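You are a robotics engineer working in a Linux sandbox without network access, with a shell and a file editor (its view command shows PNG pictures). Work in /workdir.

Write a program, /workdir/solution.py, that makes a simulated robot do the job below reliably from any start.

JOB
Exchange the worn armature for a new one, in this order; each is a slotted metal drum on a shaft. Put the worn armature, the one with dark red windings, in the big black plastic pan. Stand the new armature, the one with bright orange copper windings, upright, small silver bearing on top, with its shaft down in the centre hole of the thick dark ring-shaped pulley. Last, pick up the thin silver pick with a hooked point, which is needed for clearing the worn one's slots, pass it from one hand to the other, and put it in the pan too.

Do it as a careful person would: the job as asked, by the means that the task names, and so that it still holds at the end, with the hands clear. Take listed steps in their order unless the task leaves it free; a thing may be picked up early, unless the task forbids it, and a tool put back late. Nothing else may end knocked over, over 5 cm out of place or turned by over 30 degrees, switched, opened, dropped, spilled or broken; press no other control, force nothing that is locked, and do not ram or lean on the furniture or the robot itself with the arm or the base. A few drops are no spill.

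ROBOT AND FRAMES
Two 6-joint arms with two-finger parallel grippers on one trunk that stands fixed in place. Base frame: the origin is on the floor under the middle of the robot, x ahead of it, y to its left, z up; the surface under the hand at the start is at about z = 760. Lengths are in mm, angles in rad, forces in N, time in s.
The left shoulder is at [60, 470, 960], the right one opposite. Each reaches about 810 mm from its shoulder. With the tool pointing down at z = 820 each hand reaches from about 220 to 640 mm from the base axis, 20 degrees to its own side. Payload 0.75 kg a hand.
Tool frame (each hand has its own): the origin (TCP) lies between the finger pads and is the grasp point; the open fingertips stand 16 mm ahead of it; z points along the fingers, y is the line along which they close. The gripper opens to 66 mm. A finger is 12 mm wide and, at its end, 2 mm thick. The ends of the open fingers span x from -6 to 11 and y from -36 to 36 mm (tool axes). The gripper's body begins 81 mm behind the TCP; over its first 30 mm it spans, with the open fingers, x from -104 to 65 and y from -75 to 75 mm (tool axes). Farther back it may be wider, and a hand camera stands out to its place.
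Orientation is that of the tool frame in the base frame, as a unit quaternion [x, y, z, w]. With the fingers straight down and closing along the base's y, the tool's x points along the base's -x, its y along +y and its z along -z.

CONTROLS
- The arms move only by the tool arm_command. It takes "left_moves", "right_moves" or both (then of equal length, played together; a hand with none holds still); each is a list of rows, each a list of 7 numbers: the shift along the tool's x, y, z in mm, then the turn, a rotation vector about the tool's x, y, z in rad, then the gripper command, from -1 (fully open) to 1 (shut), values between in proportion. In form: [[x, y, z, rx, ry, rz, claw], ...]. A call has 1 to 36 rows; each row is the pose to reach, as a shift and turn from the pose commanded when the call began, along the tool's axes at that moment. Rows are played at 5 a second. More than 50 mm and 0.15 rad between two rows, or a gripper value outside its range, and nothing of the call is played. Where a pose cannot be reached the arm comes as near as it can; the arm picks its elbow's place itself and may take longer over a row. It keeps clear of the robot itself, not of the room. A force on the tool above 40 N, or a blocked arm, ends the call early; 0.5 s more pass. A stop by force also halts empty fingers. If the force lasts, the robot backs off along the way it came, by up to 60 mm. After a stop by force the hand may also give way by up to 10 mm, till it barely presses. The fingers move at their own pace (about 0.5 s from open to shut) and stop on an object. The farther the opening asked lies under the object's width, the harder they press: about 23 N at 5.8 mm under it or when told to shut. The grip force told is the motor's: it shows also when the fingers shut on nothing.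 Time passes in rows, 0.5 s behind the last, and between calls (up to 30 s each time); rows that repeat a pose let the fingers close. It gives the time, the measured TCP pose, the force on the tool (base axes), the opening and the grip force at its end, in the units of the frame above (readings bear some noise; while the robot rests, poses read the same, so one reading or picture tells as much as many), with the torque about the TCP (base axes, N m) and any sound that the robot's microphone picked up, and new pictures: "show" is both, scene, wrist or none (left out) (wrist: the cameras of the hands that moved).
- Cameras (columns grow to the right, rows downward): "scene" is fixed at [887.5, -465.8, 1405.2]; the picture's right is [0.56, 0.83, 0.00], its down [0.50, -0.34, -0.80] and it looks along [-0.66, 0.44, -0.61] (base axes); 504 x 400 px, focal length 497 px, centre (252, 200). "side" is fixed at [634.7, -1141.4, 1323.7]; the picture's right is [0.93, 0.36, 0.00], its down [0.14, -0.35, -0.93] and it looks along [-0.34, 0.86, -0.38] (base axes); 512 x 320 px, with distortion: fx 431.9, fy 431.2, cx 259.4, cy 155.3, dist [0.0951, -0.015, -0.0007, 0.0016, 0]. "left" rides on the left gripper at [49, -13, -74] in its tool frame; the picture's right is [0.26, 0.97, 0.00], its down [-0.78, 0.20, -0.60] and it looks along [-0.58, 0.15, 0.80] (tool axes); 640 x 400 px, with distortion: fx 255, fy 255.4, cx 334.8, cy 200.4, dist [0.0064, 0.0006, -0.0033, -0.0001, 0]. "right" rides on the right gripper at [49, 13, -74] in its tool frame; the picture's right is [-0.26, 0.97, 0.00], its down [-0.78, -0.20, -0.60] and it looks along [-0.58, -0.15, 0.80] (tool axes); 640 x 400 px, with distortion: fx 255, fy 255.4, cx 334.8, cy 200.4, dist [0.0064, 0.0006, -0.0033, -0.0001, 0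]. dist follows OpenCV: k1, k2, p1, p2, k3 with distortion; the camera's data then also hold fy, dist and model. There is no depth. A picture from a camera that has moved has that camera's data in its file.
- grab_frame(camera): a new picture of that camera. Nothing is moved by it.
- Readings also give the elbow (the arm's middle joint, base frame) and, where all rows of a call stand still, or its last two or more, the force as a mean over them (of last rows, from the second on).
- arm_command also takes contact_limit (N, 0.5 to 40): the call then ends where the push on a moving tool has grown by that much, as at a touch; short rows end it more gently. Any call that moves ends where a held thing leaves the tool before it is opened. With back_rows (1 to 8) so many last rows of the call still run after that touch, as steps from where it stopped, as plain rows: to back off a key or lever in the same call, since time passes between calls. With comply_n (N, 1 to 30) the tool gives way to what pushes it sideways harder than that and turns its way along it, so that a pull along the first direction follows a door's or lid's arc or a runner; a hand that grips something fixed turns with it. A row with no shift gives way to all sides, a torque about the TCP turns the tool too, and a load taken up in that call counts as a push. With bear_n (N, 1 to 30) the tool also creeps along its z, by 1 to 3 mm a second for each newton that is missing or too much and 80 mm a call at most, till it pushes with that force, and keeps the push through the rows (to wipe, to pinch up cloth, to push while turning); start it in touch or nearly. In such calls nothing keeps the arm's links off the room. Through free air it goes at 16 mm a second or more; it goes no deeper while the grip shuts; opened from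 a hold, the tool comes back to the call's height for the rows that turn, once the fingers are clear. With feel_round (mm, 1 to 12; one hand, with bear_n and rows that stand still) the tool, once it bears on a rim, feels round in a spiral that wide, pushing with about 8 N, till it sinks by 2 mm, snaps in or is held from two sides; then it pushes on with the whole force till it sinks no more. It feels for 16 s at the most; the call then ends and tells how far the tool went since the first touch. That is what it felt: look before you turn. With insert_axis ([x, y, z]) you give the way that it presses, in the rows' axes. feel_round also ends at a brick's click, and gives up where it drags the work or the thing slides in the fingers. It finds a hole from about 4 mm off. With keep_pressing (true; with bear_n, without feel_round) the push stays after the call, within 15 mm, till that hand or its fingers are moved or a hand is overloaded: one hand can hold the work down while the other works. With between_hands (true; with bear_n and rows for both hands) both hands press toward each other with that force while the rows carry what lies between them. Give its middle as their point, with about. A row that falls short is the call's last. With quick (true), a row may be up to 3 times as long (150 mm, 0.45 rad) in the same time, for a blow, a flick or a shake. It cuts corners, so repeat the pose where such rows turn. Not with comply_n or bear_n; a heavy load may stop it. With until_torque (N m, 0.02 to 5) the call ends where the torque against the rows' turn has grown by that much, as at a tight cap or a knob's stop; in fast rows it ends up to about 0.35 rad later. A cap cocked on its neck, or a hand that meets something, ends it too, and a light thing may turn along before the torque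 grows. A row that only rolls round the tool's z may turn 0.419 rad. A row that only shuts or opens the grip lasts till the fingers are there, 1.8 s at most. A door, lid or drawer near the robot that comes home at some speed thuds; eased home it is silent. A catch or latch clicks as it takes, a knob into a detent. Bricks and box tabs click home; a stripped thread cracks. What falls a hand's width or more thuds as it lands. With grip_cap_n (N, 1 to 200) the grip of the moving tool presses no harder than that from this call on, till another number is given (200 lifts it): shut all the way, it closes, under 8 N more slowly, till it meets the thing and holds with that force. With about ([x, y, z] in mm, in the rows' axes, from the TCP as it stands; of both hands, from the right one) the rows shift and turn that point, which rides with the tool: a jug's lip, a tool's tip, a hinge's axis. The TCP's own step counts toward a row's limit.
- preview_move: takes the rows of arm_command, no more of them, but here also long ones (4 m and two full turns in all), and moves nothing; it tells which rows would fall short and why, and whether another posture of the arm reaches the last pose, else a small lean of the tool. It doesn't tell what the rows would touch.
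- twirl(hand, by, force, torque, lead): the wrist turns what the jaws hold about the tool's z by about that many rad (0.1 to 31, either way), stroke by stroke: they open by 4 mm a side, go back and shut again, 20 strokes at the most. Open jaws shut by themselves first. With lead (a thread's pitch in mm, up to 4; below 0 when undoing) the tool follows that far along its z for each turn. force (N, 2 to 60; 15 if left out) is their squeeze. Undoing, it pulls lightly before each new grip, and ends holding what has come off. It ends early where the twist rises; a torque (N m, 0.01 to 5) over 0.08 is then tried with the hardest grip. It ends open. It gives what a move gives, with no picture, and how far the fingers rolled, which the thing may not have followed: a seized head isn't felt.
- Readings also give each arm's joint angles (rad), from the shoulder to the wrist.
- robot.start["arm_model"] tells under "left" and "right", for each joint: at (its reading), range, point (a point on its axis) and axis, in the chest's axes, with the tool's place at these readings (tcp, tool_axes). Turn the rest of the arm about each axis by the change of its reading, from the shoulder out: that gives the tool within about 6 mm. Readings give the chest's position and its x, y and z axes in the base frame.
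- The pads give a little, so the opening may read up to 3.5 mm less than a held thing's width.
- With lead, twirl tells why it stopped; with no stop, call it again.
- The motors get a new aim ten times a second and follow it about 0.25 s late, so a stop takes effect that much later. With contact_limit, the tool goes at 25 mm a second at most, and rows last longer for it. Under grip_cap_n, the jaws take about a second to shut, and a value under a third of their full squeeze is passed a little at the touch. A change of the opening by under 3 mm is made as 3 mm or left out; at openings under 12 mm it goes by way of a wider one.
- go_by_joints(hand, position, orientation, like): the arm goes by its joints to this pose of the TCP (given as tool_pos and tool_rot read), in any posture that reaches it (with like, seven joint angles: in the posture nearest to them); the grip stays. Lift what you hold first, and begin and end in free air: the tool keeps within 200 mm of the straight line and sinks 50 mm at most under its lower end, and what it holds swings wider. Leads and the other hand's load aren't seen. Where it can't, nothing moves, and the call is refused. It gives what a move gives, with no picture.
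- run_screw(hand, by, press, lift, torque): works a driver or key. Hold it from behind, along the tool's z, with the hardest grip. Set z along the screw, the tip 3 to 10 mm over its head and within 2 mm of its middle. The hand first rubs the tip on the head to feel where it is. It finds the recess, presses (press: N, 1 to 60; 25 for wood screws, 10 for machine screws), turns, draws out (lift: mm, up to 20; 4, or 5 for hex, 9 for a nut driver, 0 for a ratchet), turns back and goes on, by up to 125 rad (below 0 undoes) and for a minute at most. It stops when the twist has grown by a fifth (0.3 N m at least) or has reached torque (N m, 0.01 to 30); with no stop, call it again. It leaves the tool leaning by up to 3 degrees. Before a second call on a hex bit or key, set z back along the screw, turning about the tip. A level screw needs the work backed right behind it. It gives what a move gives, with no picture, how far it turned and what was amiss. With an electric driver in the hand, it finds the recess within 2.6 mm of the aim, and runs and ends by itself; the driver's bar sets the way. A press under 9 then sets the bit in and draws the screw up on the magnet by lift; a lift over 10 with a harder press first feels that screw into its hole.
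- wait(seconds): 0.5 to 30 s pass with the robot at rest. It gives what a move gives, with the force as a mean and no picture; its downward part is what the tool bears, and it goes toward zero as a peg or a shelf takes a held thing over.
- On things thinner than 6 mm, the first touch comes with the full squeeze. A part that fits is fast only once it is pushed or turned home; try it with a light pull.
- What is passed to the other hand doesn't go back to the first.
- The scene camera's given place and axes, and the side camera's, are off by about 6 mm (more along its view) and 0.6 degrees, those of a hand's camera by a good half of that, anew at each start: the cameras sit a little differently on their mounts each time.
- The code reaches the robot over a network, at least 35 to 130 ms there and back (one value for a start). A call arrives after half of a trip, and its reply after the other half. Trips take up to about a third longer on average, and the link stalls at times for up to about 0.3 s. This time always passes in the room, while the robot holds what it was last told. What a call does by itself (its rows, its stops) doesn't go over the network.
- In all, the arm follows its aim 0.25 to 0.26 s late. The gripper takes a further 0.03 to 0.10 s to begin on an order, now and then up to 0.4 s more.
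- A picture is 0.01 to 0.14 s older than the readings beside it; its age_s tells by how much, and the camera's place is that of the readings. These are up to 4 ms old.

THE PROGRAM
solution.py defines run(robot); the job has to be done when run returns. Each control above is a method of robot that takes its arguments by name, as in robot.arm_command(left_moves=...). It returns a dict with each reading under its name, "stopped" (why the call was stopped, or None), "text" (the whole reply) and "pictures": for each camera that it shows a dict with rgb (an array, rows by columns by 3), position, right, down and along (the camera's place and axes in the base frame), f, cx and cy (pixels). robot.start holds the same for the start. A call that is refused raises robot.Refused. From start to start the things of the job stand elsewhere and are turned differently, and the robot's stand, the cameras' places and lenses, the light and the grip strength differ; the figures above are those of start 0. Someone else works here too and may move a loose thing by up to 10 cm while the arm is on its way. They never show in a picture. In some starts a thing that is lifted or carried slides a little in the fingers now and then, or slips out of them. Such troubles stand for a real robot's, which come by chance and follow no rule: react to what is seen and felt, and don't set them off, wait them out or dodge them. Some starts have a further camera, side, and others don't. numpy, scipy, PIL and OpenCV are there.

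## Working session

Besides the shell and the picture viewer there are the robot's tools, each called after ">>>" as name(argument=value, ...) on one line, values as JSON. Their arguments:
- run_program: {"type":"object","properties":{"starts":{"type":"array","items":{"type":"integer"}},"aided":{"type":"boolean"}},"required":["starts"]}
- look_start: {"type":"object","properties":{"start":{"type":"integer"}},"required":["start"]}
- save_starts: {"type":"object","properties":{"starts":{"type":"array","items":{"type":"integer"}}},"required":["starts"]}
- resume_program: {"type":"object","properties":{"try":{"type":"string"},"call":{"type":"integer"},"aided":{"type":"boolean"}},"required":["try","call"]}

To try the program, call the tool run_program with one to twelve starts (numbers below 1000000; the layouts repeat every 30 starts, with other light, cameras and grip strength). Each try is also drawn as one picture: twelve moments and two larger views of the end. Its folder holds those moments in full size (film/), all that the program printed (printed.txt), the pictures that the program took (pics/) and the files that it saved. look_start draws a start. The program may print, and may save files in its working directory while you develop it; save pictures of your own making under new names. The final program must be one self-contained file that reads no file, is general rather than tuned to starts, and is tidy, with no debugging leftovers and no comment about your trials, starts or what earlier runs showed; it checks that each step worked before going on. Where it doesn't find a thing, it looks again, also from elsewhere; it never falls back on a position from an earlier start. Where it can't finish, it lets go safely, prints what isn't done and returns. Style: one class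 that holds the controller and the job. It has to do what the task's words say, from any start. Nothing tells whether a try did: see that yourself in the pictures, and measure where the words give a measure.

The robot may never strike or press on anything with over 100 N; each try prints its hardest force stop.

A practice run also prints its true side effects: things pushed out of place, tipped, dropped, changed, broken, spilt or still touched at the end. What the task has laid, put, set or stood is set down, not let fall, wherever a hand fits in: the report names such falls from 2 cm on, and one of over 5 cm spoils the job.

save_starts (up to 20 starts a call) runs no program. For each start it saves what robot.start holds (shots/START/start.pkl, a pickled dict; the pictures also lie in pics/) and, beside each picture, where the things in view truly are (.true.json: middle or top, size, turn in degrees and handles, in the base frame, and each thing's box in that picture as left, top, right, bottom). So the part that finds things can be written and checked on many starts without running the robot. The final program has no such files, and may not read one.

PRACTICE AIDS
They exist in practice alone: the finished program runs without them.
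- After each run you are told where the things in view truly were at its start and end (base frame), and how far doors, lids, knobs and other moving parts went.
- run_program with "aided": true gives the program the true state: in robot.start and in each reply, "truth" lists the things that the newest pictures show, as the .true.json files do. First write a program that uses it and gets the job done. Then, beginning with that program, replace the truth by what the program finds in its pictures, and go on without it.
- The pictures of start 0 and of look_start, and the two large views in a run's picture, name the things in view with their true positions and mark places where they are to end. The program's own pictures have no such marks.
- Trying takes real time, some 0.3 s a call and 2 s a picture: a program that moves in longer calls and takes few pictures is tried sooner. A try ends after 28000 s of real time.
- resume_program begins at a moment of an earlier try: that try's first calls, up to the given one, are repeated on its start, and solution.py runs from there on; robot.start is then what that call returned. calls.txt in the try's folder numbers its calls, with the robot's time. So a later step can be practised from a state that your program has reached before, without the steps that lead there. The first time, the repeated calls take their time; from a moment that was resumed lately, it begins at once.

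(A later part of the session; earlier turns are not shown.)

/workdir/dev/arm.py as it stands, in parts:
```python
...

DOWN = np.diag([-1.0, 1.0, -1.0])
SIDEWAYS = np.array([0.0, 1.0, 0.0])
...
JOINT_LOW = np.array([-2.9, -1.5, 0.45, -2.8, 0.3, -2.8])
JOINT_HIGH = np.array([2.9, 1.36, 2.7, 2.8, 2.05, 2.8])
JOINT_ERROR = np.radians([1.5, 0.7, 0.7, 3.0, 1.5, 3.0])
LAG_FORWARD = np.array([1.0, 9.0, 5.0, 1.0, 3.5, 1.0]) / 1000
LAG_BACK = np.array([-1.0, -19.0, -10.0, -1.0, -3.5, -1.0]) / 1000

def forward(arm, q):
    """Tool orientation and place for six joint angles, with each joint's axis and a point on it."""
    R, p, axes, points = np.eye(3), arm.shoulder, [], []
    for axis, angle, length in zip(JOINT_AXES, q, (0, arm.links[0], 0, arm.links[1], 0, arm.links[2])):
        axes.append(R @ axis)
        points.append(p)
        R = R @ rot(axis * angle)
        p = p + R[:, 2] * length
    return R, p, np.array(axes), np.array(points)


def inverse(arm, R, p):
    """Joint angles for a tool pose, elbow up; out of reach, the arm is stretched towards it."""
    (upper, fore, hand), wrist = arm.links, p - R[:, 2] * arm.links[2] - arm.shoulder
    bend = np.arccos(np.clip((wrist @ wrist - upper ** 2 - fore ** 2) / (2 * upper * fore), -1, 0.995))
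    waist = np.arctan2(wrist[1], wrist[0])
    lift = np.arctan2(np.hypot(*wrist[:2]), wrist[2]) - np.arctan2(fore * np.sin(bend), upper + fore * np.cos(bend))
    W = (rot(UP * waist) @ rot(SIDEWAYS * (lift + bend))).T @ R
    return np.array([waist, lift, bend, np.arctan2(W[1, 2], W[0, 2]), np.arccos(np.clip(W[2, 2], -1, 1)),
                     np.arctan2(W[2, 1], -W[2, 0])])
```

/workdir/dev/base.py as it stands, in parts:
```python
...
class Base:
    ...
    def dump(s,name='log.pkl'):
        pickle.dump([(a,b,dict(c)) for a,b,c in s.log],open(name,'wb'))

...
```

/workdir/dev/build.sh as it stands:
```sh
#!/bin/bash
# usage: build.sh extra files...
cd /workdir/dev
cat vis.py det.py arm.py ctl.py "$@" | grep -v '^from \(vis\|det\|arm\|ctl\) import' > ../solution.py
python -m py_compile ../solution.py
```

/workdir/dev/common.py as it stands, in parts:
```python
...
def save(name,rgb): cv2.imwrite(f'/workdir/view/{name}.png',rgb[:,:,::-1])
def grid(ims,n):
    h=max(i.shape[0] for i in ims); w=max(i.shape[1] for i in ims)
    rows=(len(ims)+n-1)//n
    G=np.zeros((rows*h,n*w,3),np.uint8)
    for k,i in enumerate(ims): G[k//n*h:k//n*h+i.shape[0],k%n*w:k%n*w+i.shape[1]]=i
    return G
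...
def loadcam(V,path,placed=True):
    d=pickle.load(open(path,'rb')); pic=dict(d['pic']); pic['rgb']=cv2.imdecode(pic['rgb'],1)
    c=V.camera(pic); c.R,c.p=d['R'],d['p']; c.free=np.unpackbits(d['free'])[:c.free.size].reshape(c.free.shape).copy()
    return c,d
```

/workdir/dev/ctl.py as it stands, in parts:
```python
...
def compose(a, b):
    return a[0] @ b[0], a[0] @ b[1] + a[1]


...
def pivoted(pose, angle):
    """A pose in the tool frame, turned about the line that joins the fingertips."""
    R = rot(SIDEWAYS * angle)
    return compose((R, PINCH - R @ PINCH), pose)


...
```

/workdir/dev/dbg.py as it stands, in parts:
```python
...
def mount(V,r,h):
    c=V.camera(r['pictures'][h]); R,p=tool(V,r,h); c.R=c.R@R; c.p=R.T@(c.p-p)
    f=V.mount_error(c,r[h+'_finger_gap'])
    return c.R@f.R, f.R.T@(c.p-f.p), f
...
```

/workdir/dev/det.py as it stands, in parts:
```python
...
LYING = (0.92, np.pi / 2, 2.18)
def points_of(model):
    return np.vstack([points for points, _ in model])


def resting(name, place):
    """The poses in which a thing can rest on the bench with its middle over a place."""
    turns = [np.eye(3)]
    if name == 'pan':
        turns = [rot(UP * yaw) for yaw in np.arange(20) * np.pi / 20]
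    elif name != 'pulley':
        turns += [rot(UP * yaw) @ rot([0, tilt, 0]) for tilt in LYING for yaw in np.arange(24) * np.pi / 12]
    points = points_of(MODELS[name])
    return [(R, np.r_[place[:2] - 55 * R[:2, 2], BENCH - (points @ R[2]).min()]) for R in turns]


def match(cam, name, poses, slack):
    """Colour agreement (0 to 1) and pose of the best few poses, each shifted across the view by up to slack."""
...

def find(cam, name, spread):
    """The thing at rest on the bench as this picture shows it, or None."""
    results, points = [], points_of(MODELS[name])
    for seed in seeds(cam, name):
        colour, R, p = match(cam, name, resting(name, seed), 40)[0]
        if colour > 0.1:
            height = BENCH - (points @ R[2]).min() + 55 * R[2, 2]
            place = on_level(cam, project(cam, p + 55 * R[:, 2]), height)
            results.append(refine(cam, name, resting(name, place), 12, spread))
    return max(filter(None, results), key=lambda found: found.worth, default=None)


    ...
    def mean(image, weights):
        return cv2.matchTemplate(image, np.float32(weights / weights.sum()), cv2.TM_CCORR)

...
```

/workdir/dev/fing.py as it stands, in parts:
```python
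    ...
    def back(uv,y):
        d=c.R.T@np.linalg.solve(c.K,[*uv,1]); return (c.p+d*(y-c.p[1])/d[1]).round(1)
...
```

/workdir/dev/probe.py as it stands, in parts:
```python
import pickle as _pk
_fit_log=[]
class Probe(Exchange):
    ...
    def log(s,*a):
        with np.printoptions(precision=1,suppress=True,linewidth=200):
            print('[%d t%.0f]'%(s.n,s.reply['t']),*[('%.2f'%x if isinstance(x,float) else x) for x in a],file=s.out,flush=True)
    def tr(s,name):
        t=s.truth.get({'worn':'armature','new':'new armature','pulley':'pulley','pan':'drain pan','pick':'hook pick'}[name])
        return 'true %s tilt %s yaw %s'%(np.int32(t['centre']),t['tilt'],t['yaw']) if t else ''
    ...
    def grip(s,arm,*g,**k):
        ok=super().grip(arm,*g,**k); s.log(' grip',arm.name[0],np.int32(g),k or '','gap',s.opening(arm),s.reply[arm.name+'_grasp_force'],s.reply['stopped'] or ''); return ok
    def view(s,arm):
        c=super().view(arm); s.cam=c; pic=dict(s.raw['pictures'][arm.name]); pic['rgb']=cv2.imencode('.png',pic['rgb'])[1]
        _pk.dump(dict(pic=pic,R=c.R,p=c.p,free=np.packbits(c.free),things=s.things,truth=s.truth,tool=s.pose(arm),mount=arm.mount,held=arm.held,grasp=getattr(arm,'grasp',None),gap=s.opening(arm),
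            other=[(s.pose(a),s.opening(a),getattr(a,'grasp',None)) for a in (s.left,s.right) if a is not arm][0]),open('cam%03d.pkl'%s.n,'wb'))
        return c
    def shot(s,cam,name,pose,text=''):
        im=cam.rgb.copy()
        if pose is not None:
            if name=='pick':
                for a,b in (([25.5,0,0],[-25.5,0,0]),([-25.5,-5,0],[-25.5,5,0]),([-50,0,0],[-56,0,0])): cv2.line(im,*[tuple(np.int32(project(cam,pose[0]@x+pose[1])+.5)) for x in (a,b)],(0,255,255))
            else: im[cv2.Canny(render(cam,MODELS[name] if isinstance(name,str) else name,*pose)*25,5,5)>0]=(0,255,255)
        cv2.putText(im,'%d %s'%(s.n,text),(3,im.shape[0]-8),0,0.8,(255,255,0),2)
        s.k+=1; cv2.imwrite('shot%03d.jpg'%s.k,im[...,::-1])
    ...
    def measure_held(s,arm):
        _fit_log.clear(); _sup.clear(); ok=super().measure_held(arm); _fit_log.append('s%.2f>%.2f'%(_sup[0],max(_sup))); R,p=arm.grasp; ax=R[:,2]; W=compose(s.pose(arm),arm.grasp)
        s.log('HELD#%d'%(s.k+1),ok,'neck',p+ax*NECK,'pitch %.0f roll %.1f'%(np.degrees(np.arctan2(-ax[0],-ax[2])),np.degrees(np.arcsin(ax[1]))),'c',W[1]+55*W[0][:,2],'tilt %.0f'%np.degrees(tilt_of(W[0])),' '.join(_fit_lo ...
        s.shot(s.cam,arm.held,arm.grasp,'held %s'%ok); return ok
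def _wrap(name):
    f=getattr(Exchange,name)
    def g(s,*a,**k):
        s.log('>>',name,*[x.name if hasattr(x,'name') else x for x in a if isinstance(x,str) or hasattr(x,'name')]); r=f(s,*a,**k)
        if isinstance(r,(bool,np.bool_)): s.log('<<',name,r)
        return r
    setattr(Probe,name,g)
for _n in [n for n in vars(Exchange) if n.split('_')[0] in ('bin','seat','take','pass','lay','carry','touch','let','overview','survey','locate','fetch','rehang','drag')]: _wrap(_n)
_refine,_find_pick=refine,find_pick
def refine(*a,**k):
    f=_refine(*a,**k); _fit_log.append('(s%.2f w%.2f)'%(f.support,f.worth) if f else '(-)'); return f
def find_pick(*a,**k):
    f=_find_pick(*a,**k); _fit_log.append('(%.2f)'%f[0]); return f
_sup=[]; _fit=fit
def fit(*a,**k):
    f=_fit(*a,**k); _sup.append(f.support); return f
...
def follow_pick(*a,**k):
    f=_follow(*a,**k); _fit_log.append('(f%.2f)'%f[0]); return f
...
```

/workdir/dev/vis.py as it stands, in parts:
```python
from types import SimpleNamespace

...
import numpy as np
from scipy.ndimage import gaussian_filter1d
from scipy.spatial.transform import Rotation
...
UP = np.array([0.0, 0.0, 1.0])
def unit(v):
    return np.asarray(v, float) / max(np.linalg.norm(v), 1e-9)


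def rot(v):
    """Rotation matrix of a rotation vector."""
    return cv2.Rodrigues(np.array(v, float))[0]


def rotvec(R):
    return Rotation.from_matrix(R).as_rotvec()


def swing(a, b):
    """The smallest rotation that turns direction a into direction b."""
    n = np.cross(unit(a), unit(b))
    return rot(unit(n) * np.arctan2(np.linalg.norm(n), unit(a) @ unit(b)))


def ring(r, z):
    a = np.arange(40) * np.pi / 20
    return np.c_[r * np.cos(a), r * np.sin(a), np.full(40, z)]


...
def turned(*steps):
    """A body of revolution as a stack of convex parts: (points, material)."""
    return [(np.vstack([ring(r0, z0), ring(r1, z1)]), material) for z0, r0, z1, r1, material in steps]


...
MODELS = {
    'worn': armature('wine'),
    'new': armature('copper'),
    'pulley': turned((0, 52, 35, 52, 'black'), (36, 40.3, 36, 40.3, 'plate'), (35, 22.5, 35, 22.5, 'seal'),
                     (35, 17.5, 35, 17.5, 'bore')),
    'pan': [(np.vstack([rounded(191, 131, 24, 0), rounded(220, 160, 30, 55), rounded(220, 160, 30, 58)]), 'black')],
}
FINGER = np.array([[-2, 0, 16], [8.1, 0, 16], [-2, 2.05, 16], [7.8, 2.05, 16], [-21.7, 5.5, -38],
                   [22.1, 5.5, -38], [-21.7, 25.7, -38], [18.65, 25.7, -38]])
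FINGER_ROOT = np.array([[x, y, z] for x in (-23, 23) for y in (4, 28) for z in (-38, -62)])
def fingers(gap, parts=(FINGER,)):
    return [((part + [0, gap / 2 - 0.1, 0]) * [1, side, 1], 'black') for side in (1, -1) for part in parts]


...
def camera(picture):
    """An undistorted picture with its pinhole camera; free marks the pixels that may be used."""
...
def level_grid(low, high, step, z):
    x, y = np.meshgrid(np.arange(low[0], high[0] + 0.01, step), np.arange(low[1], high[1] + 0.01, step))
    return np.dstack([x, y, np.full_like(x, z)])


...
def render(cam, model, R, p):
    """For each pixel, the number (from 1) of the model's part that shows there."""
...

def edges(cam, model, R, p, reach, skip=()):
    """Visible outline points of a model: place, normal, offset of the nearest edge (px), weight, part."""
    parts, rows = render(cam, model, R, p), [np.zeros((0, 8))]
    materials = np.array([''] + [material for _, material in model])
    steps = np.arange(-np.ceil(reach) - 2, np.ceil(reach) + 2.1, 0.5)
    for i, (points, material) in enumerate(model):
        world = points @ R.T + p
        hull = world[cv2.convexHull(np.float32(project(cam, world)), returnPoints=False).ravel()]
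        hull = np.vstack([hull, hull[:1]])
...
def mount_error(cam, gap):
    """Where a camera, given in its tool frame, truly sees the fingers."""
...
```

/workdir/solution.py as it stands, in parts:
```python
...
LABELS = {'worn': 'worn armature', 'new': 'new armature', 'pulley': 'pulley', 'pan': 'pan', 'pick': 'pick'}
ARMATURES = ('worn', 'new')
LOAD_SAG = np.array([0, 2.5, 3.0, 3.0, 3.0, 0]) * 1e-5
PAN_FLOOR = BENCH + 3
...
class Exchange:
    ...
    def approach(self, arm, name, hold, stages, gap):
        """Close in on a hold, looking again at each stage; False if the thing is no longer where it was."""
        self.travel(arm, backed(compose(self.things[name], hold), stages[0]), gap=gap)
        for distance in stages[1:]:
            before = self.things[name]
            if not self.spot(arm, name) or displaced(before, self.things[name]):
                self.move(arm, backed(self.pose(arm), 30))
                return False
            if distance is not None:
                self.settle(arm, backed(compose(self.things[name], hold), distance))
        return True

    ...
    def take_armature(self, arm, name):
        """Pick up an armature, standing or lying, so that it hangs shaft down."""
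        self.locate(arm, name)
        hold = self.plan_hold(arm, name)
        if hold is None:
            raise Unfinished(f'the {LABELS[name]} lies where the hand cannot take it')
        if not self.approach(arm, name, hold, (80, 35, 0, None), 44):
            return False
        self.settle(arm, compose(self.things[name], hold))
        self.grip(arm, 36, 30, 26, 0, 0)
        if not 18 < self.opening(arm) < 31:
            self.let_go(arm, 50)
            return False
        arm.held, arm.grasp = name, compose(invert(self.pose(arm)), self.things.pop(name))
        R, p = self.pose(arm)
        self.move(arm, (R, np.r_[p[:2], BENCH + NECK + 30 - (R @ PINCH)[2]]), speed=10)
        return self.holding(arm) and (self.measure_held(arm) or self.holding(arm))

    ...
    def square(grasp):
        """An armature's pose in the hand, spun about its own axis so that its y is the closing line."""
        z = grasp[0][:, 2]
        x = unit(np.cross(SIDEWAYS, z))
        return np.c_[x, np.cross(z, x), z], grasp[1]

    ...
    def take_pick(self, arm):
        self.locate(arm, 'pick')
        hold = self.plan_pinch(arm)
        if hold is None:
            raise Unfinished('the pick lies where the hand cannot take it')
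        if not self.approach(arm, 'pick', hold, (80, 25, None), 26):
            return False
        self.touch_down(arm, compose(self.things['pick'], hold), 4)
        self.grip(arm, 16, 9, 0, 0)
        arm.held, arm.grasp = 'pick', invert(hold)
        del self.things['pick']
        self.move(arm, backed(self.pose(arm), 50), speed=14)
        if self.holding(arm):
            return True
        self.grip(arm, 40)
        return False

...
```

```bash
cd /workdir/dev; cat > t17.py <<'E'
import numpy as np,glob
np.set_printoptions(suppress=True,precision=1,linewidth=200)
rows=[]
for k,f in enumerate(sorted(glob.glob('../runs/00[89]*/lags.txt'))):
    for l in open(f):
        w=l.split(); rows.append([k,w[0]=='left',w[1] in('worn','new'),*map(float,w[2:])])
A=np.array(rows,float); mv,lag,lev,sp=A[:,3:9],A[:,9:15],A[:,15:21],A[:,21]
ok=(sp>8)&(np.abs(lag).max(1)<60)
for j in range(6):
    for held in (0,1):
        for sg in (1,-1):
            m=ok&(A[:,2]==held)&(mv[:,j]*sg>15)
            if m.sum()<4: continue
            per=[np.median(lag[m&(A[:,0]==k)&(A[:,1]==h),j]) for k in range(9) for h in (0,1) if (m&(A[:,0]==k)&(A[:,1]==h)).sum()>2]
            X=np.c_[np.ones(m.sum()),lev[m,j]/100]; c=np.linalg.lstsq(X,lag[m,j],rcond=None)[0]
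            print('j',j,'held',held,'dir',sg,'n',m.sum(),'pct',np.percentile(lag[m,j],[10,50,90]),'per-arm sd %.1f'%np.std(per) if per else '','fit',c,'res %.1f'%np.std(lag[m,j]-X@c))
E
python t17.py; cat > t18.py <<'E'
from dbg import *
import ctl as V, sys
ims=[]
def rod(x0,x1,r,m): 
    P=np.vstack([V.ring(r,x0),V.ring(r,x1)]); return (P[:,[2,0,1]],m)
for run in sorted(glob.glob('../runs/009*')):
    for path in sorted(glob.glob(run+'/cam*.pkl'))[-2:-1]:
        c,d=loadcam(V,path)
        (R,p),gap,grasp=d['other']
        im=(255*(c.rgb/255.)**0.6).astype(np.uint8)
        im[cv2.Canny(V.render(c,V.fingers(gap),R,p)*25,5,5)>0]=(0,255,255)
        P=V.compose((R,p),grasp)
        im[cv2.Canny(V.render(c,[rod(-25.5,25.5,3.5,'m')],*P)*25,5,5)>0]=(255,255,0)
        ims.append(im[:260,200:520])
save('a',grid(ims,4))
E
python t18.py
```

```text
j 0 held 0 dir 1 n 97 pct [-9.7  1.6  5.2] per-arm sd 3.2 fit [-0.6  0. ] res 7.0
j 0 held 0 dir -1 n 89 pct [-5.1 -1.   5.9] per-arm sd 2.8 fit [-0.5  0. ] res 4.4
j 0 held 1 dir 1 n 4 pct [0.7 4.4 8.4]  fit [4.5 0. ] res 3.6
j 1 held 0 dir 1 n 184 pct [ 2.  10.1 17. ] per-arm sd 3.7 fit [20.  2.] res 5.4
j 1 held 0 dir -1 n 138 pct [-31.4 -19.7   3.6] per-arm sd 3.7 fit [14.7  8.6] res 7.4
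j 1 held 1 dir 1 n 23 pct [-2.8  4.7 11.7] per-arm sd 0.0 fit [19.9  3.1] res 3.3
j 1 held 1 dir -1 n 19 pct [-49.6 -39.8 -31.3] per-arm sd 0.0 fit [2.3 9.1] res 3.7
j 2 held 0 dir 1 n 191 pct [-9.5  5.4 12.5] per-arm sd 2.3 fit [-2.5 -2.2] res 7.4
j 2 held 0 dir -1 n 134 pct [-13.9  -5.5   2.3] per-arm sd 2.6 fit [-4.8  0.3] res 6.4
j 2 held 1 dir 1 n 33 pct [-5.2  3.  10.4] per-arm sd 7.8 fit [11.2  2.5] res 5.9
j 2 held 1 dir -1 n 28 pct [-15.9  -9.4  -5.1] per-arm sd 0.4 fit [-21.3  -3.6] res 4.8
j 3 held 0 dir 1 n 105 pct [-11.7   2.1  15.4] per-arm sd 4.5 fit [ 2.3 -0.2] res 10.7
j 3 held 0 dir -1 n 71 pct [-3.5  1.4 19.4] per-arm sd 3.8 fit [5.5 5.7] res 8.9
j 3 held 1 dir 1 n 5 pct [-6.9  4.   9.7]  fit [ -1.8 -14.8] res 6.0
j 3 held 1 dir -1 n 8 pct [-18.4 -13.3  -4.9]  fit [-7.9 21.5] res 4.2
j 4 held 0 dir 1 n 134 pct [-5.7  1.6  9. ] per-arm sd 1.9 fit [ 1.5 -1.8] res 6.2
j 4 held 0 dir -1 n 206 pct [-10.9  -5.3   1.3] per-arm sd 2.2 fit [-4.7  1.1] res 5.0
j 4 held 1 dir 1 n 24 pct [-3.5  1.4  6. ] per-arm sd 0.0 fit [3.7 8. ] res 4.0
j 4 held 1 dir -1 n 29 pct [-15.   -6.2   0.6] per-arm sd 6.9 fit [-5.9  1.4] res 5.5
j 5 held 0 dir 1 n 118 pct [-11.7   1.9   9.1] per-arm sd 2.8 fit [0.5 0. ] res 8.6
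j 5 held 0 dir -1 n 117 pct [-11.1  -2.8  10.3] per-arm sd 3.3 fit [-2.4  0. ] res 10.0
j 5 held 1 dir 1 n 12 pct [ 0.1  7.9 15.4] per-arm sd 0.2 fit [ 7.4 -0. ] res 5.4
j 5 held 1 dir -1 n 5 pct [-13.8  -5.3  10.7]  fit [-2.2  0. ] res 10.9
```

View /workdir/view/a.png

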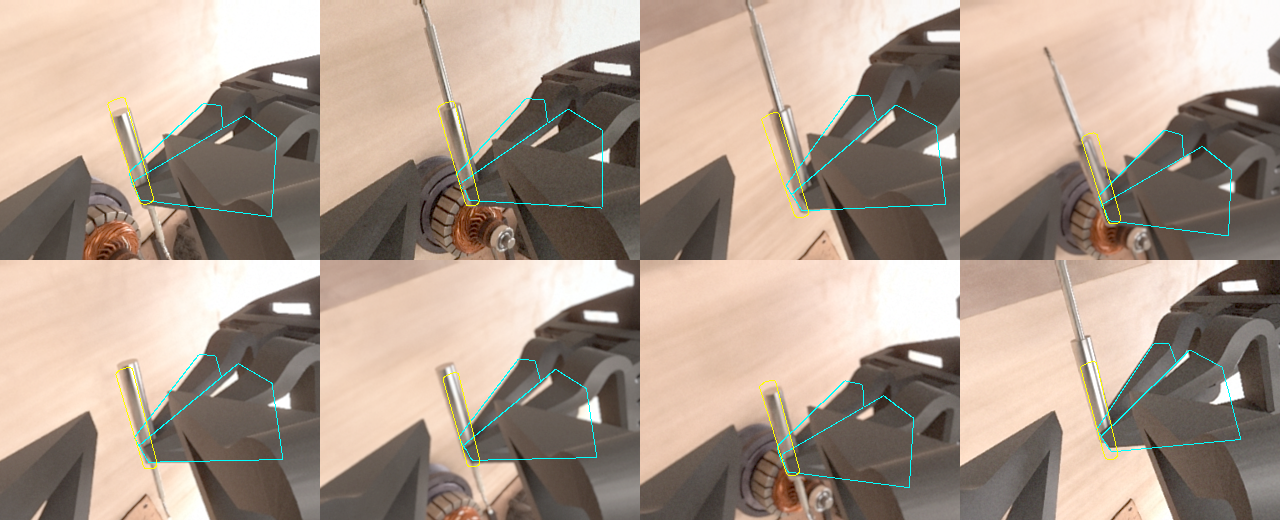

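```bash
cd /workdir/dev; python - <<'E'
import re,glob,numpy as np
for run in sorted(glob.glob('../runs/009*')):
    seg={'l':[[]],'r':[[]]}; st=[]
    for l in open(run+'/trace.txt'):
        if 'stopped in' in l:
            st.append(re.search(r'\((\w+) hand\): the (\w+)',l).groups()); seg['l'].append([]); seg['r'].append([]); continue
        m=re.search(r'move (\w) .*?err \[(.*?)\] (\S+)',l)
        if m: seg[m[1]][-1].append([*map(float,m[2].split()),float(m[3])])
    print(run[-6:],st,{h:[('%.1f'%np.median([x[3] for x in s]),len(s)) if s else None for s in v] for h,v in seg.items()})
E
python - <<'E'
import pickle,numpy as np,glob
f=glob.glob('/workdir/runs/003_start0/*.pkl'); print(f)
E
grep -o "stopped in.*" ../runs/009_start8/trace.txt
```

```text
start0 [('left', 'force'), ('right', 'force')] {'l': [('0.5', 30), ('0.8', 5), None], 'r': [('0.5', 21), ('0.5', 7), ('0.3', 2)]}
start1 [] {'l': [('0.4', 31)], 'r': [('0.5', 30)]}
start2 [('left', 'force')] {'l': [('0.4', 29), ('0.7', 4)], 'r': [('0.5', 22), ('2.0', 16)]}
start4 [] {'l': [('0.5', 30)], 'r': [('0.4', 31)]}
start5 [] {'l': [('0.5', 39)], 'r': [('0.5', 34)]}
start6 [('left', 'force')] {'l': [('0.5', 28), ('1.0', 5)], 'r': [('0.4', 22), ('0.6', 8)]}
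start7 [] {'l': [('0.4', 31)], 'r': [('0.4', 31)]}
start8 [('right', 'held'), ('left', 'force')] {'l': [('1.2', 1), ('0.5', 27), ('0.7', 5)], 'r': [('0.5', 17), ('0.5', 19), ('1.3', 13)]}
['/workdir/runs/003_start0/log.pkl']
stopped in row 6 (right hand): the held thing left the tool; the commanded pose is now the measured one
stopped in row 1 (left hand): the force on the tool passed its limit at 40 N (the readings are from after the stop); the commanded pose is now the measured one
```

```bash
cd /workdir/dev; cat > t18.py <<'E'
from dbg import *
import ctl as V, sys, time
ims=[]
PICK=[(pts[:,[2,0,1]],m) for pts,m in V.turned((-52,1.5,-25.5,1.5,'shank'),(-25.5,3.5,25.5,3.5,'handle'))]
for run in sorted(glob.glob('../runs/00[89]*')):
    for path in sorted(glob.glob(run+'/cam*.pkl'))[-2:-1]:
        c,d=loadcam(V,path)
        tool,gap,grasp=d['other']
        c.R,c.p=c.R@tool[0],(c.p-tool[1])@tool[0]
        c.free[cv2.dilate(V.render(c,V.fingers(gap),np.eye(3),np.zeros(3)),np.ones((9,9)))>0]=0
        t0=time.time(); res=[]
        for a in np.arange(-0.3,0.31,0.1):
            for dx in range(-12,13,4):
                for dz in (-3,0,3):
                    R,p=V.pivoted(grasp,a)
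                    f=V.fit(c,PICK,R,p+R[:,0]*dx+[0,0,dz],(4,1.5,3,0.02,0.08,0.03),(4,2,1.5))
                    res.append(((f.support-0.3)*len(f.found),f,a,dx,dz))
        res.sort(key=lambda r:-r[0]); f=res[0][1]
        print(run[-6:],'%.1fs'%(time.time()-t0),['%.0f'%r[0] for r in res[:6]],'s%.2f'%f.support,len(f.found),f.p-grasp[1],np.degrees(V.rotvec(f.R@grasp[0].T)))
        im=(255*(c.rgb/255.)**0.6).astype(np.uint8)
        im[cv2.Canny(V.render(c,PICK,f.R,f.p)*25,5,5)>0]=(0,255,255)
        ims.append(im[:260,200:520])
save('a',grid(ims,5))
E
python t18.py
cat > t19.py <<'E'
from dbg import *
import ctl as V,re
for run in sorted(glob.glob('../runs/00[789]*')):
    out=[]
    for l in open(run+'/trace.txt'):
        m=re.match(r'\[(\d+) .*spot#\d+ l new True \[(.*?)\]',l)
        if m: last=m; out.append(m)
    s=''
    for m in (out[1],out[-1]):
        c,d=loadcam(V,run+'/cam%03d.pkl'%int(m[1])); p=np.array(m[2].split(),float)-[0,0,55]
        ring=(V.render(c,V.MODELS['pulley'],np.eye(3),p-[0,0,3])>0)&(V.render(c,V.MODELS['new'],np.eye(3),p)==0)&(c.free>0)
        s+=' | z%.0f n%d dark %.2f'%(p[2],ring.sum(),1-c.looks['bench'][ring].mean())+' black %.2f'%np.maximum(c.looks['black'],c.looks['plate'])[ring].mean()
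    print(run[-10:],s)
E
python t19.py
```

```text
start3 0.6s ['44', '39', '38', '35', '33', '29'] s0.65 127 [4.6 0.1 0.4] [ 0.   0.8 -0. ]
start0 0.5s ['25', '24', '19', '17', '17', '17'] s0.63 78 [-3.8  0.2  0.4] [ 0.  -0.1 -0.5]
start1 0.6s ['34', '24', '24', '24', '22', '22'] s0.60 115 [-0.1  0.5 -0. ] [-0.   1.5  0. ]
start2 0.6s ['34', '32', '31', '25', '24', '24'] s0.59 115 [ 0.6  0.6 -3.2] [ 0.   0.4 -0. ]
start4 0.5s ['14', '13', '13', '12', '12', '12'] s0.44 100 [0.4 0.2 4.2] [-0.   0.5  0. ]
start5 0.5s ['24', '21', '14', '13', '12', '12'] s0.62 75 [ 2.9  0.5 -1.9] [0.  0.  0.1]
start6 0.5s ['15', '13', '13', '11', '11', '10'] s0.49 81 [ 6.  -0.1  1.4] [0.  1.6 0.2]
start7 0.5s ['17', '15', '15', '14', '14', '13'] s0.57 62 [-2.9  0.1 -2. ] [-0.  -0.1 -0.3]
start8 0.5s ['46', '42', '40', '35', '30', '22'] s0.65 129 [11.2 -0.1 -3.4] [0.  0.2 0.3]
007_start3  | z760 n3362 dark 0.04 black 0.01 | z760 n4298 dark 0.94 black 0.91
008_start3  | z760 n3363 dark 0.03 black 0.01 | z760 n4245 dark 0.96 black 0.93
009_start0  | z760 n3373 dark 0.01 black 0.00 | z762 n3881 dark 0.91 black 0.95
009_start1  | z760 n3015 dark 0.09 black 0.02 | z762 n3475 dark 0.87 black 0.88
009_start2  | z760 n3656 dark 0.03 black 0.01 | z762 n4616 dark 0.93 black 0.97
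009_start4  | z760 n2927 dark 0.04 black 0.01 | z762 n3527 dark 0.88 black 0.86
009_start5  | z760 n4565 dark 0.03 black 0.01 | z762 n4122 dark 0.91 black 0.94
009_start6  | z760 n3031 dark 0.09 black 0.02 | z764 n4300 dark 0.90 black 0.93
009_start7  | z760 n2541 dark 0.09 black 0.03 | z761 n3909 dark 0.76 black 0.73
009_start8  | z760 n3643 dark 0.02 black 0.00 | z761 n4409 dark 0.94 black 0.96
```

View /workdir/view/a.png

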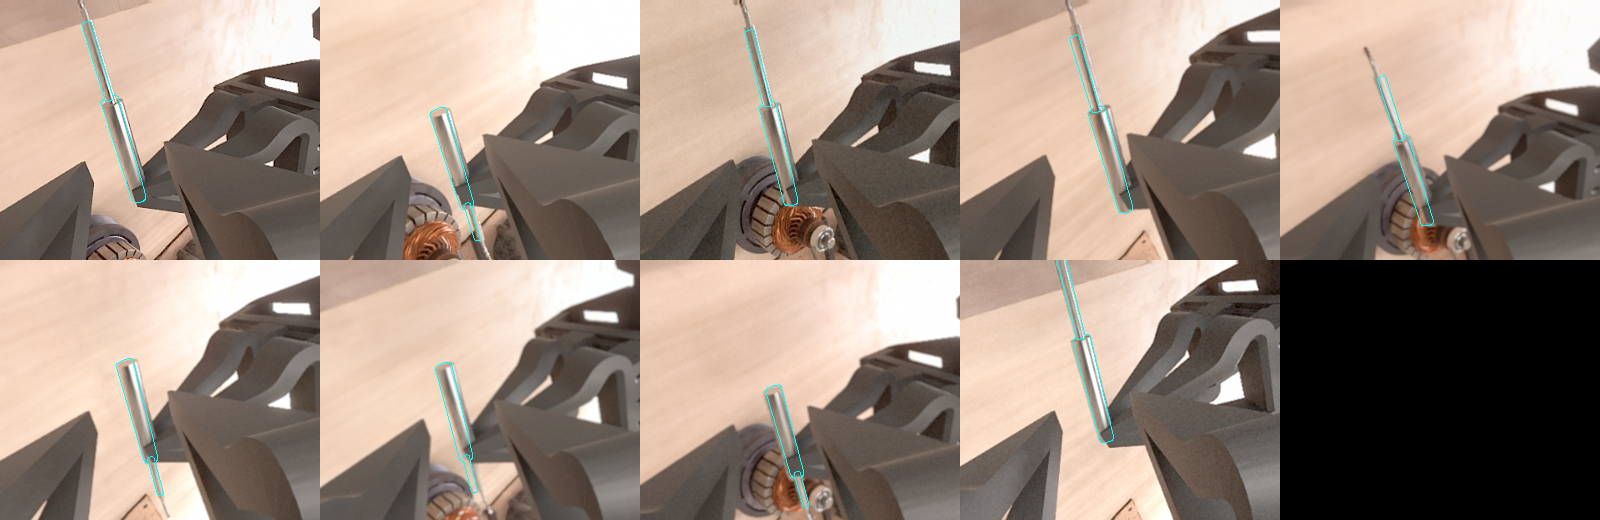

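```bash
cd /workdir/dev; mkdir -p old1; cp vis.py det.py arm.py ctl.py job.py probe.py old1/
python - <<'E'
s=open('vis.py').read()
s=s.replace("""FINGER = np.array(""","""PICK = [(points[:, [2, 0, 1]], part) for points, part in turned((-52, 1.5, -25.5, 1.5, 'shank'), (-25.5, 3.5, 25.5, 3.5, 'handle'))]
FINGER = np.array(""",1)
s=s.replace("""def edges(cam""",'''def blank(cam, model, R, p, margin=2):
    """Leave the pixels that a model covers out of use."""
    cam.free[cv2.dilate(render(cam, model, R, p), np.ones((2 * margin + 1,) * 2)) > 0] = 0


def edges(cam''',1)
open('vis.py','w').write(s)

s=open('det.py').read()
s=s.replace('''def resting(name, place):
    """The poses in which a thing can rest on the bench with its middle over a place."""''','''def resting(name, place, floor):
    """The poses in which a thing can rest on a level floor with its middle over a place."""''')
s=s.replace("55 * R[:2, 2], BENCH - (points @ R[2]).min()])","55 * R[:2, 2], floor - (points @ R[2]).min()])")
s=s.replace('''def find(cam, name, spread):
    """The thing at rest on the bench as this picture shows it, or None."""''','''def find(cam, name, spread, floor=BENCH):
    """The thing at rest as this picture shows it, or None."""''')
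s=s.replace("resting(name, seed), 40)","resting(name, seed, floor), 40)").replace("height = BENCH - (points","height = floor - (points").replace("resting(name, place), 12","resting(name, place, floor), 12")
open('det.py','w').write(s)

s=open('arm.py').read()
a=s.index('LAG_FORWARD'); b=s.index('def forward')
s=s[:a]+'''# What a joint stays behind its aim (rad) after moving back and forward, and the part of it that grows with the lever (mm).
LAG = np.array([[-1, 14, -8, -1, -4, -1], [1, 19, 5, 1, 3, 1]]) * 1e-3
OWN_SAG = np.array([[0, 8.4, 0, 0, 0, 0], [0, 2, 0, 0, 0, 0]]) * 1e-5
LOAD_SAG = np.array([[0, 2.8, 1.5, 3, 2, 0], [0, 1.2, 1, 3, 2, 0]]) * 1e-5


'''+s[b:]
s=s.replace("def inverse(arm, R, p):","def inverse(arm, R, p, straightest=0.1):").replace("-1, 0.995))","-1, np.cos(straightest)))")
s+='''

def friction(arm, q):
    """The lags of the joints after moving back and after moving forward."""
    _, p, axes, points = forward(arm, q)
    return LAG + (OWN_SAG + LOAD_SAG * (arm.held in ARMATURES)) * np.cross(axes, p - points)[:, 2]
'''
s=s.replace("DOWN = np.diag","ARMATURES = ('worn', 'new')\nDOWN = np.diag")
open('arm.py','w').write(s)
E
cat > ctl.py <<'E'
from arm import *

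LABELS = {'worn': 'worn armature', 'new': 'new armature', 'pulley': 'pulley', 'pan': 'pan', 'pick': 'pick'}
PAN_FLOOR = BENCH + 4.5
PULLEY_TOP = BENCH + 36
PINCH = np.array([3.0, 0.0, 14.0])
SOLIDS = {'worn': ((13, 0, 110), (38, 34, 80)), 'new': ((13, 0, 110), (38, 34, 73)), 'pulley': ((52, 0, 36),),
          'pick': ((62, -4, 4),)}
BODY = np.vstack([np.mgrid[-104:66:16.9, -75:76:15, -111:-80:30].reshape(3, -1).T,
                  np.mgrid[-60:61:30, -50:51:25, -231:-130:30].reshape(3, -1).T])
# The two places at which an armature can be pinched: a frame with z away from the drum, the width there, the length
# to the other end, the most that the fingers can slant across the axis, and the tilt at which it rests on that other end.
NECK = SimpleNamespace(frame=(np.eye(3), UP * 87), width=26, length=87, slant=1.35, rest=LYING[0])
STUB = SimpleNamespace(frame=(rot(SIDEWAYS * np.pi), UP * 11), width=9, length=99, slant=1.75, rest=np.pi - LYING[2])


def compose(a, b):
    return a[0] @ b[0], a[0] @ b[1] + a[1]


def invert(a):
    return a[0].T, -a[0].T @ a[1]


def raised(pose, height):
    return pose[0], pose[1] + UP * height


def backed(pose, distance):
    return pose[0], pose[1] - pose[0][:, 2] * distance


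def leaning(yaw, pitch=0.0, roll=0.0):
    """Tool orientation whose fingers lean from straight down by pitch towards yaw, and sideways by roll."""
    return rot(UP * yaw) @ rot([0, -pitch, 0]) @ rot([roll, 0, 0]) @ DOWN


def heading(v):
    return np.arctan2(v[1], v[0])


def tilt_of(R):
    return np.arccos(np.clip(R[2, 2], -1, 1))


def pitch_of(axis):
    """How far the fingers lean against an axis, given in the tool frame, that points back at the hand."""
    return np.arctan2(-axis[0], -axis[2])


def cheapest(options):
    """The cheapest (cost, choice) pair; the choice is None if none is possible."""
    cost, choice = min(options, key=lambda option: option[0], default=(np.inf, None))
    return cost, choice if cost < np.inf else None


def pivoted(pose, angle):
    """A pose in the tool frame, turned about the line that joins the fingertips."""
    R = rot(SIDEWAYS * angle)
    return compose((R, PINCH - R @ PINCH), pose)


def displaced(a, b):
    """Whether two poses of a thing differ by more than a second look could explain."""
    return np.linalg.norm(a[1] - b[1]) > 18 or np.linalg.norm(rotvec(a[0].T @ b[0])) > 0.35


def pinch(end, spin, pitch, depth=0.0):
    """Tool pose, in an armature's frame, that pinches one of its ends."""
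    R = leaning(spin, pitch)
    return compose(end.frame, (R, R @ (UP * depth - PINCH)))


def squared(pose):
    """A round thing's pose in the hand, spun about its own axis so that its y is the closing line."""
    z = pose[0][:, 2]
    x = unit(np.cross(SIDEWAYS, z))
    return np.c_[x, np.cross(z, x), z], pose[1]


def laid(R, p):
    """A lying armature's pose, spun about its own axis so that its y is level."""
    return rot(UP * heading(R[:, 2])) @ rot(SIDEWAYS * tilt_of(R)), p


def outline(name, pose):
    """Points on the surface of a thing."""
    points = np.linspace([-63, 0, 0], [26, 0, 0], 8) if name == 'pick' else points_of(MODELS[name])[::4]
    return points @ pose[0].T + pose[1]


class Exchange:
    """Controller and job."""

    def __init__(self, robot):
        self.robot, self.reply = robot, robot.start
        self.arms = self.left, self.right = self.new_arm('left', 0), self.new_arm('right', 6)
        self.slots = {'worn': 12, 'new': 14, 'pulley': 16}
        self.state = np.zeros(18)
        self.doubt = np.diag(np.r_[JOINT_ERROR, JOINT_ERROR, np.full(6, 500.0)] ** 2)
        self.things, self.marks, self.passed = {}, {}, False

    def new_arm(self, name, slot):
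        model = self.reply['arm_model'][name]
        points = np.array([*model['point'], model['tcp']])[1::2] @ self.reply['chest axes'] + self.reply['chest position']
        arm = SimpleNamespace(name=name, slot=slice(slot, slot + 6), shoulder=points[0], side=np.sign(points[0, 1]),
                              links=np.linalg.norm(np.diff(points, axis=0), axis=1), gap=66.0, mount=None, held=None)
        arm.aim = self.reading(arm)
        return arm

    # Readings

    def reading(self, arm):
        return (Rotation.from_quat(self.reply[arm.name + '_tool_rot']).as_matrix(),
                np.array(self.reply[arm.name + '_tool_pos'], float))

    def joints(self, arm):
        return inverse(arm, *self.reading(arm)) + self.state[arm.slot]

    def pose(self, arm):
        return forward(arm, self.joints(arm))[:2]

    def opening(self, arm):
        return self.reply[arm.name + '_finger_gap']

    def holding(self, arm):
        """Whether the fingers still have their thing; if not, it is expected on the bench below."""
        if arm.held and self.opening(arm) < (1.5 if arm.held == 'pick' else 5):
            self.things[arm.held] = np.eye(3), np.r_[self.pose(arm)[1][:2], BENCH]
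            arm.held = None
        return bool(arm.held)

    # Motion

    def play(self, arm, steps):
        """Send (pose, opening) steps as rows; False if the robot ended them early."""
        for first in range(0, len(steps), 36):
            rows, chunk = [], steps[first:first + 36]
            for pose, gap in chunk:
                R, p = compose(invert(arm.aim), pose)
                rows.append([*map(float, p), *map(float, rotvec(R)), float(1 - gap / 33)])
            self.reply = self.robot.arm_command(**{arm.name + '_moves': rows})
            arm.aim, arm.gap = chunk[-1]
            if self.reply['stopped'] or 'out of reach' in self.reply['text']:
                for halted in self.arms if self.reply['stopped'] else [arm]:
                    halted.aim = self.reading(halted)
                return False
        return True

    def follow(self, arm, postures, gap):
        """Aim at a series of joint postures, in rows that are short enough for the robot."""
        aims = [arm.aim]
        for q in postures:
            (R0, p0), (R, p) = aims[-1], forward(arm, q - self.state[arm.slot])[:2]
            turn = rotvec(R0.T @ R)
            parts = int(max(np.linalg.norm(p - p0) / 48, np.linalg.norm(turn) / 0.145)) + 1
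            aims += [(R0 @ rot(turn * k / parts), p0 + (p - p0) * k / parts) for k in range(1, parts + 1)]
        return self.play(arm, [(aim, gap) for aim in aims[1:] + aims[-1:]])

    @staticmethod
    def path(arm, start, goal, shares):
        """Poses along a straight line, turned as the joints would turn them."""
        a, b = inverse(arm, *start), inverse(arm, *goal)
        return [(forward(arm, a + (b - a) * s)[0], start[1] + (goal[1] - start[1]) * s) for s in shares]

    def move(self, arm, *goals, speed=28.0, gap=None):
        """Go through poses, aiming ahead of each joint by what its friction holds back."""
        here, q, postures = self.pose(arm), self.joints(arm), []
        lag = inverse(arm, *arm.aim) + self.state[arm.slot] - q
        for goal in goals:
            turn = np.abs(inverse(arm, *goal) - q).max()
            count = int(1.5 * max(np.linalg.norm(goal[1] - here[1]), 220 * turn) / speed) + 1
            for pose in self.path(arm, here, goal, 0.5 - 0.5 * np.cos(np.pi * np.arange(1, count + 1) / count)):
                change, (back, ahead) = inverse(arm, *pose, JOINT_LOW[2]) - q, friction(arm, q)
                lag = np.clip(lag, np.where(change > 3e-4, ahead, back - 0.015), np.where(change < -3e-4, back, ahead + 0.015))
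                q = q + change
                postures.append(q + lag)
            here = goal
        return self.follow(arm, postures, arm.gap if gap is None else gap)

    def settle(self, arm, goal, speed=14.0):
        """Go to a pose and correct until the readings agree with it."""
        for _ in range(4):
            if not self.move(arm, goal, speed=speed) or np.linalg.norm(self.pose(arm)[1] - goal[1]) < 2:
                return

    def ease(self, arm):
        """Stop pressing, without moving."""
        q = self.joints(arm)
        self.follow(arm, [q + friction(arm, q).mean(axis=0)], arm.gap)

    def grip(self, arm, *gaps):
        return self.play(arm, [(arm.aim, gap) for gap in gaps])

    def touch_down(self, arm, goal, press, gap=None):
        """Lower onto a surface that should stop the hand at goal, until the arm gives way by about press."""
        self.settle(arm, raised(goal, 8))
        target = raised(goal, -press)
        for _ in range(4):
            if not self.move(arm, target, speed=5, gap=gap) or self.pose(arm)[1][2] - target[1][2] > 0.6 * press + 0.5:
                return
            target = raised(target, min(self.pose(arm)[1][2] - target[1][2], 0) - 0.8 * press)

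    def travel(self, arm, goal, level=935.0, gap=None):
        """Go over the things on the bench: up, across and down."""
        for speed in (28, 16):
            here = self.pose(arm)
            rise, drop = level - here[1][2], level - goal[1][2]
            route = [raised(here, rise)] * int(rise > 8) + [raised(goal, drop)] * int(drop > 8)
            if self.move(arm, *route, goal, speed=speed, gap=gap) or (arm.held and not self.holding(arm)):
                return

    def carry(self, arm, goal):
        """Take the held thing to a pose on the lowest level that clears what is in between; False if it is lost."""
        for speed in (18, 12):
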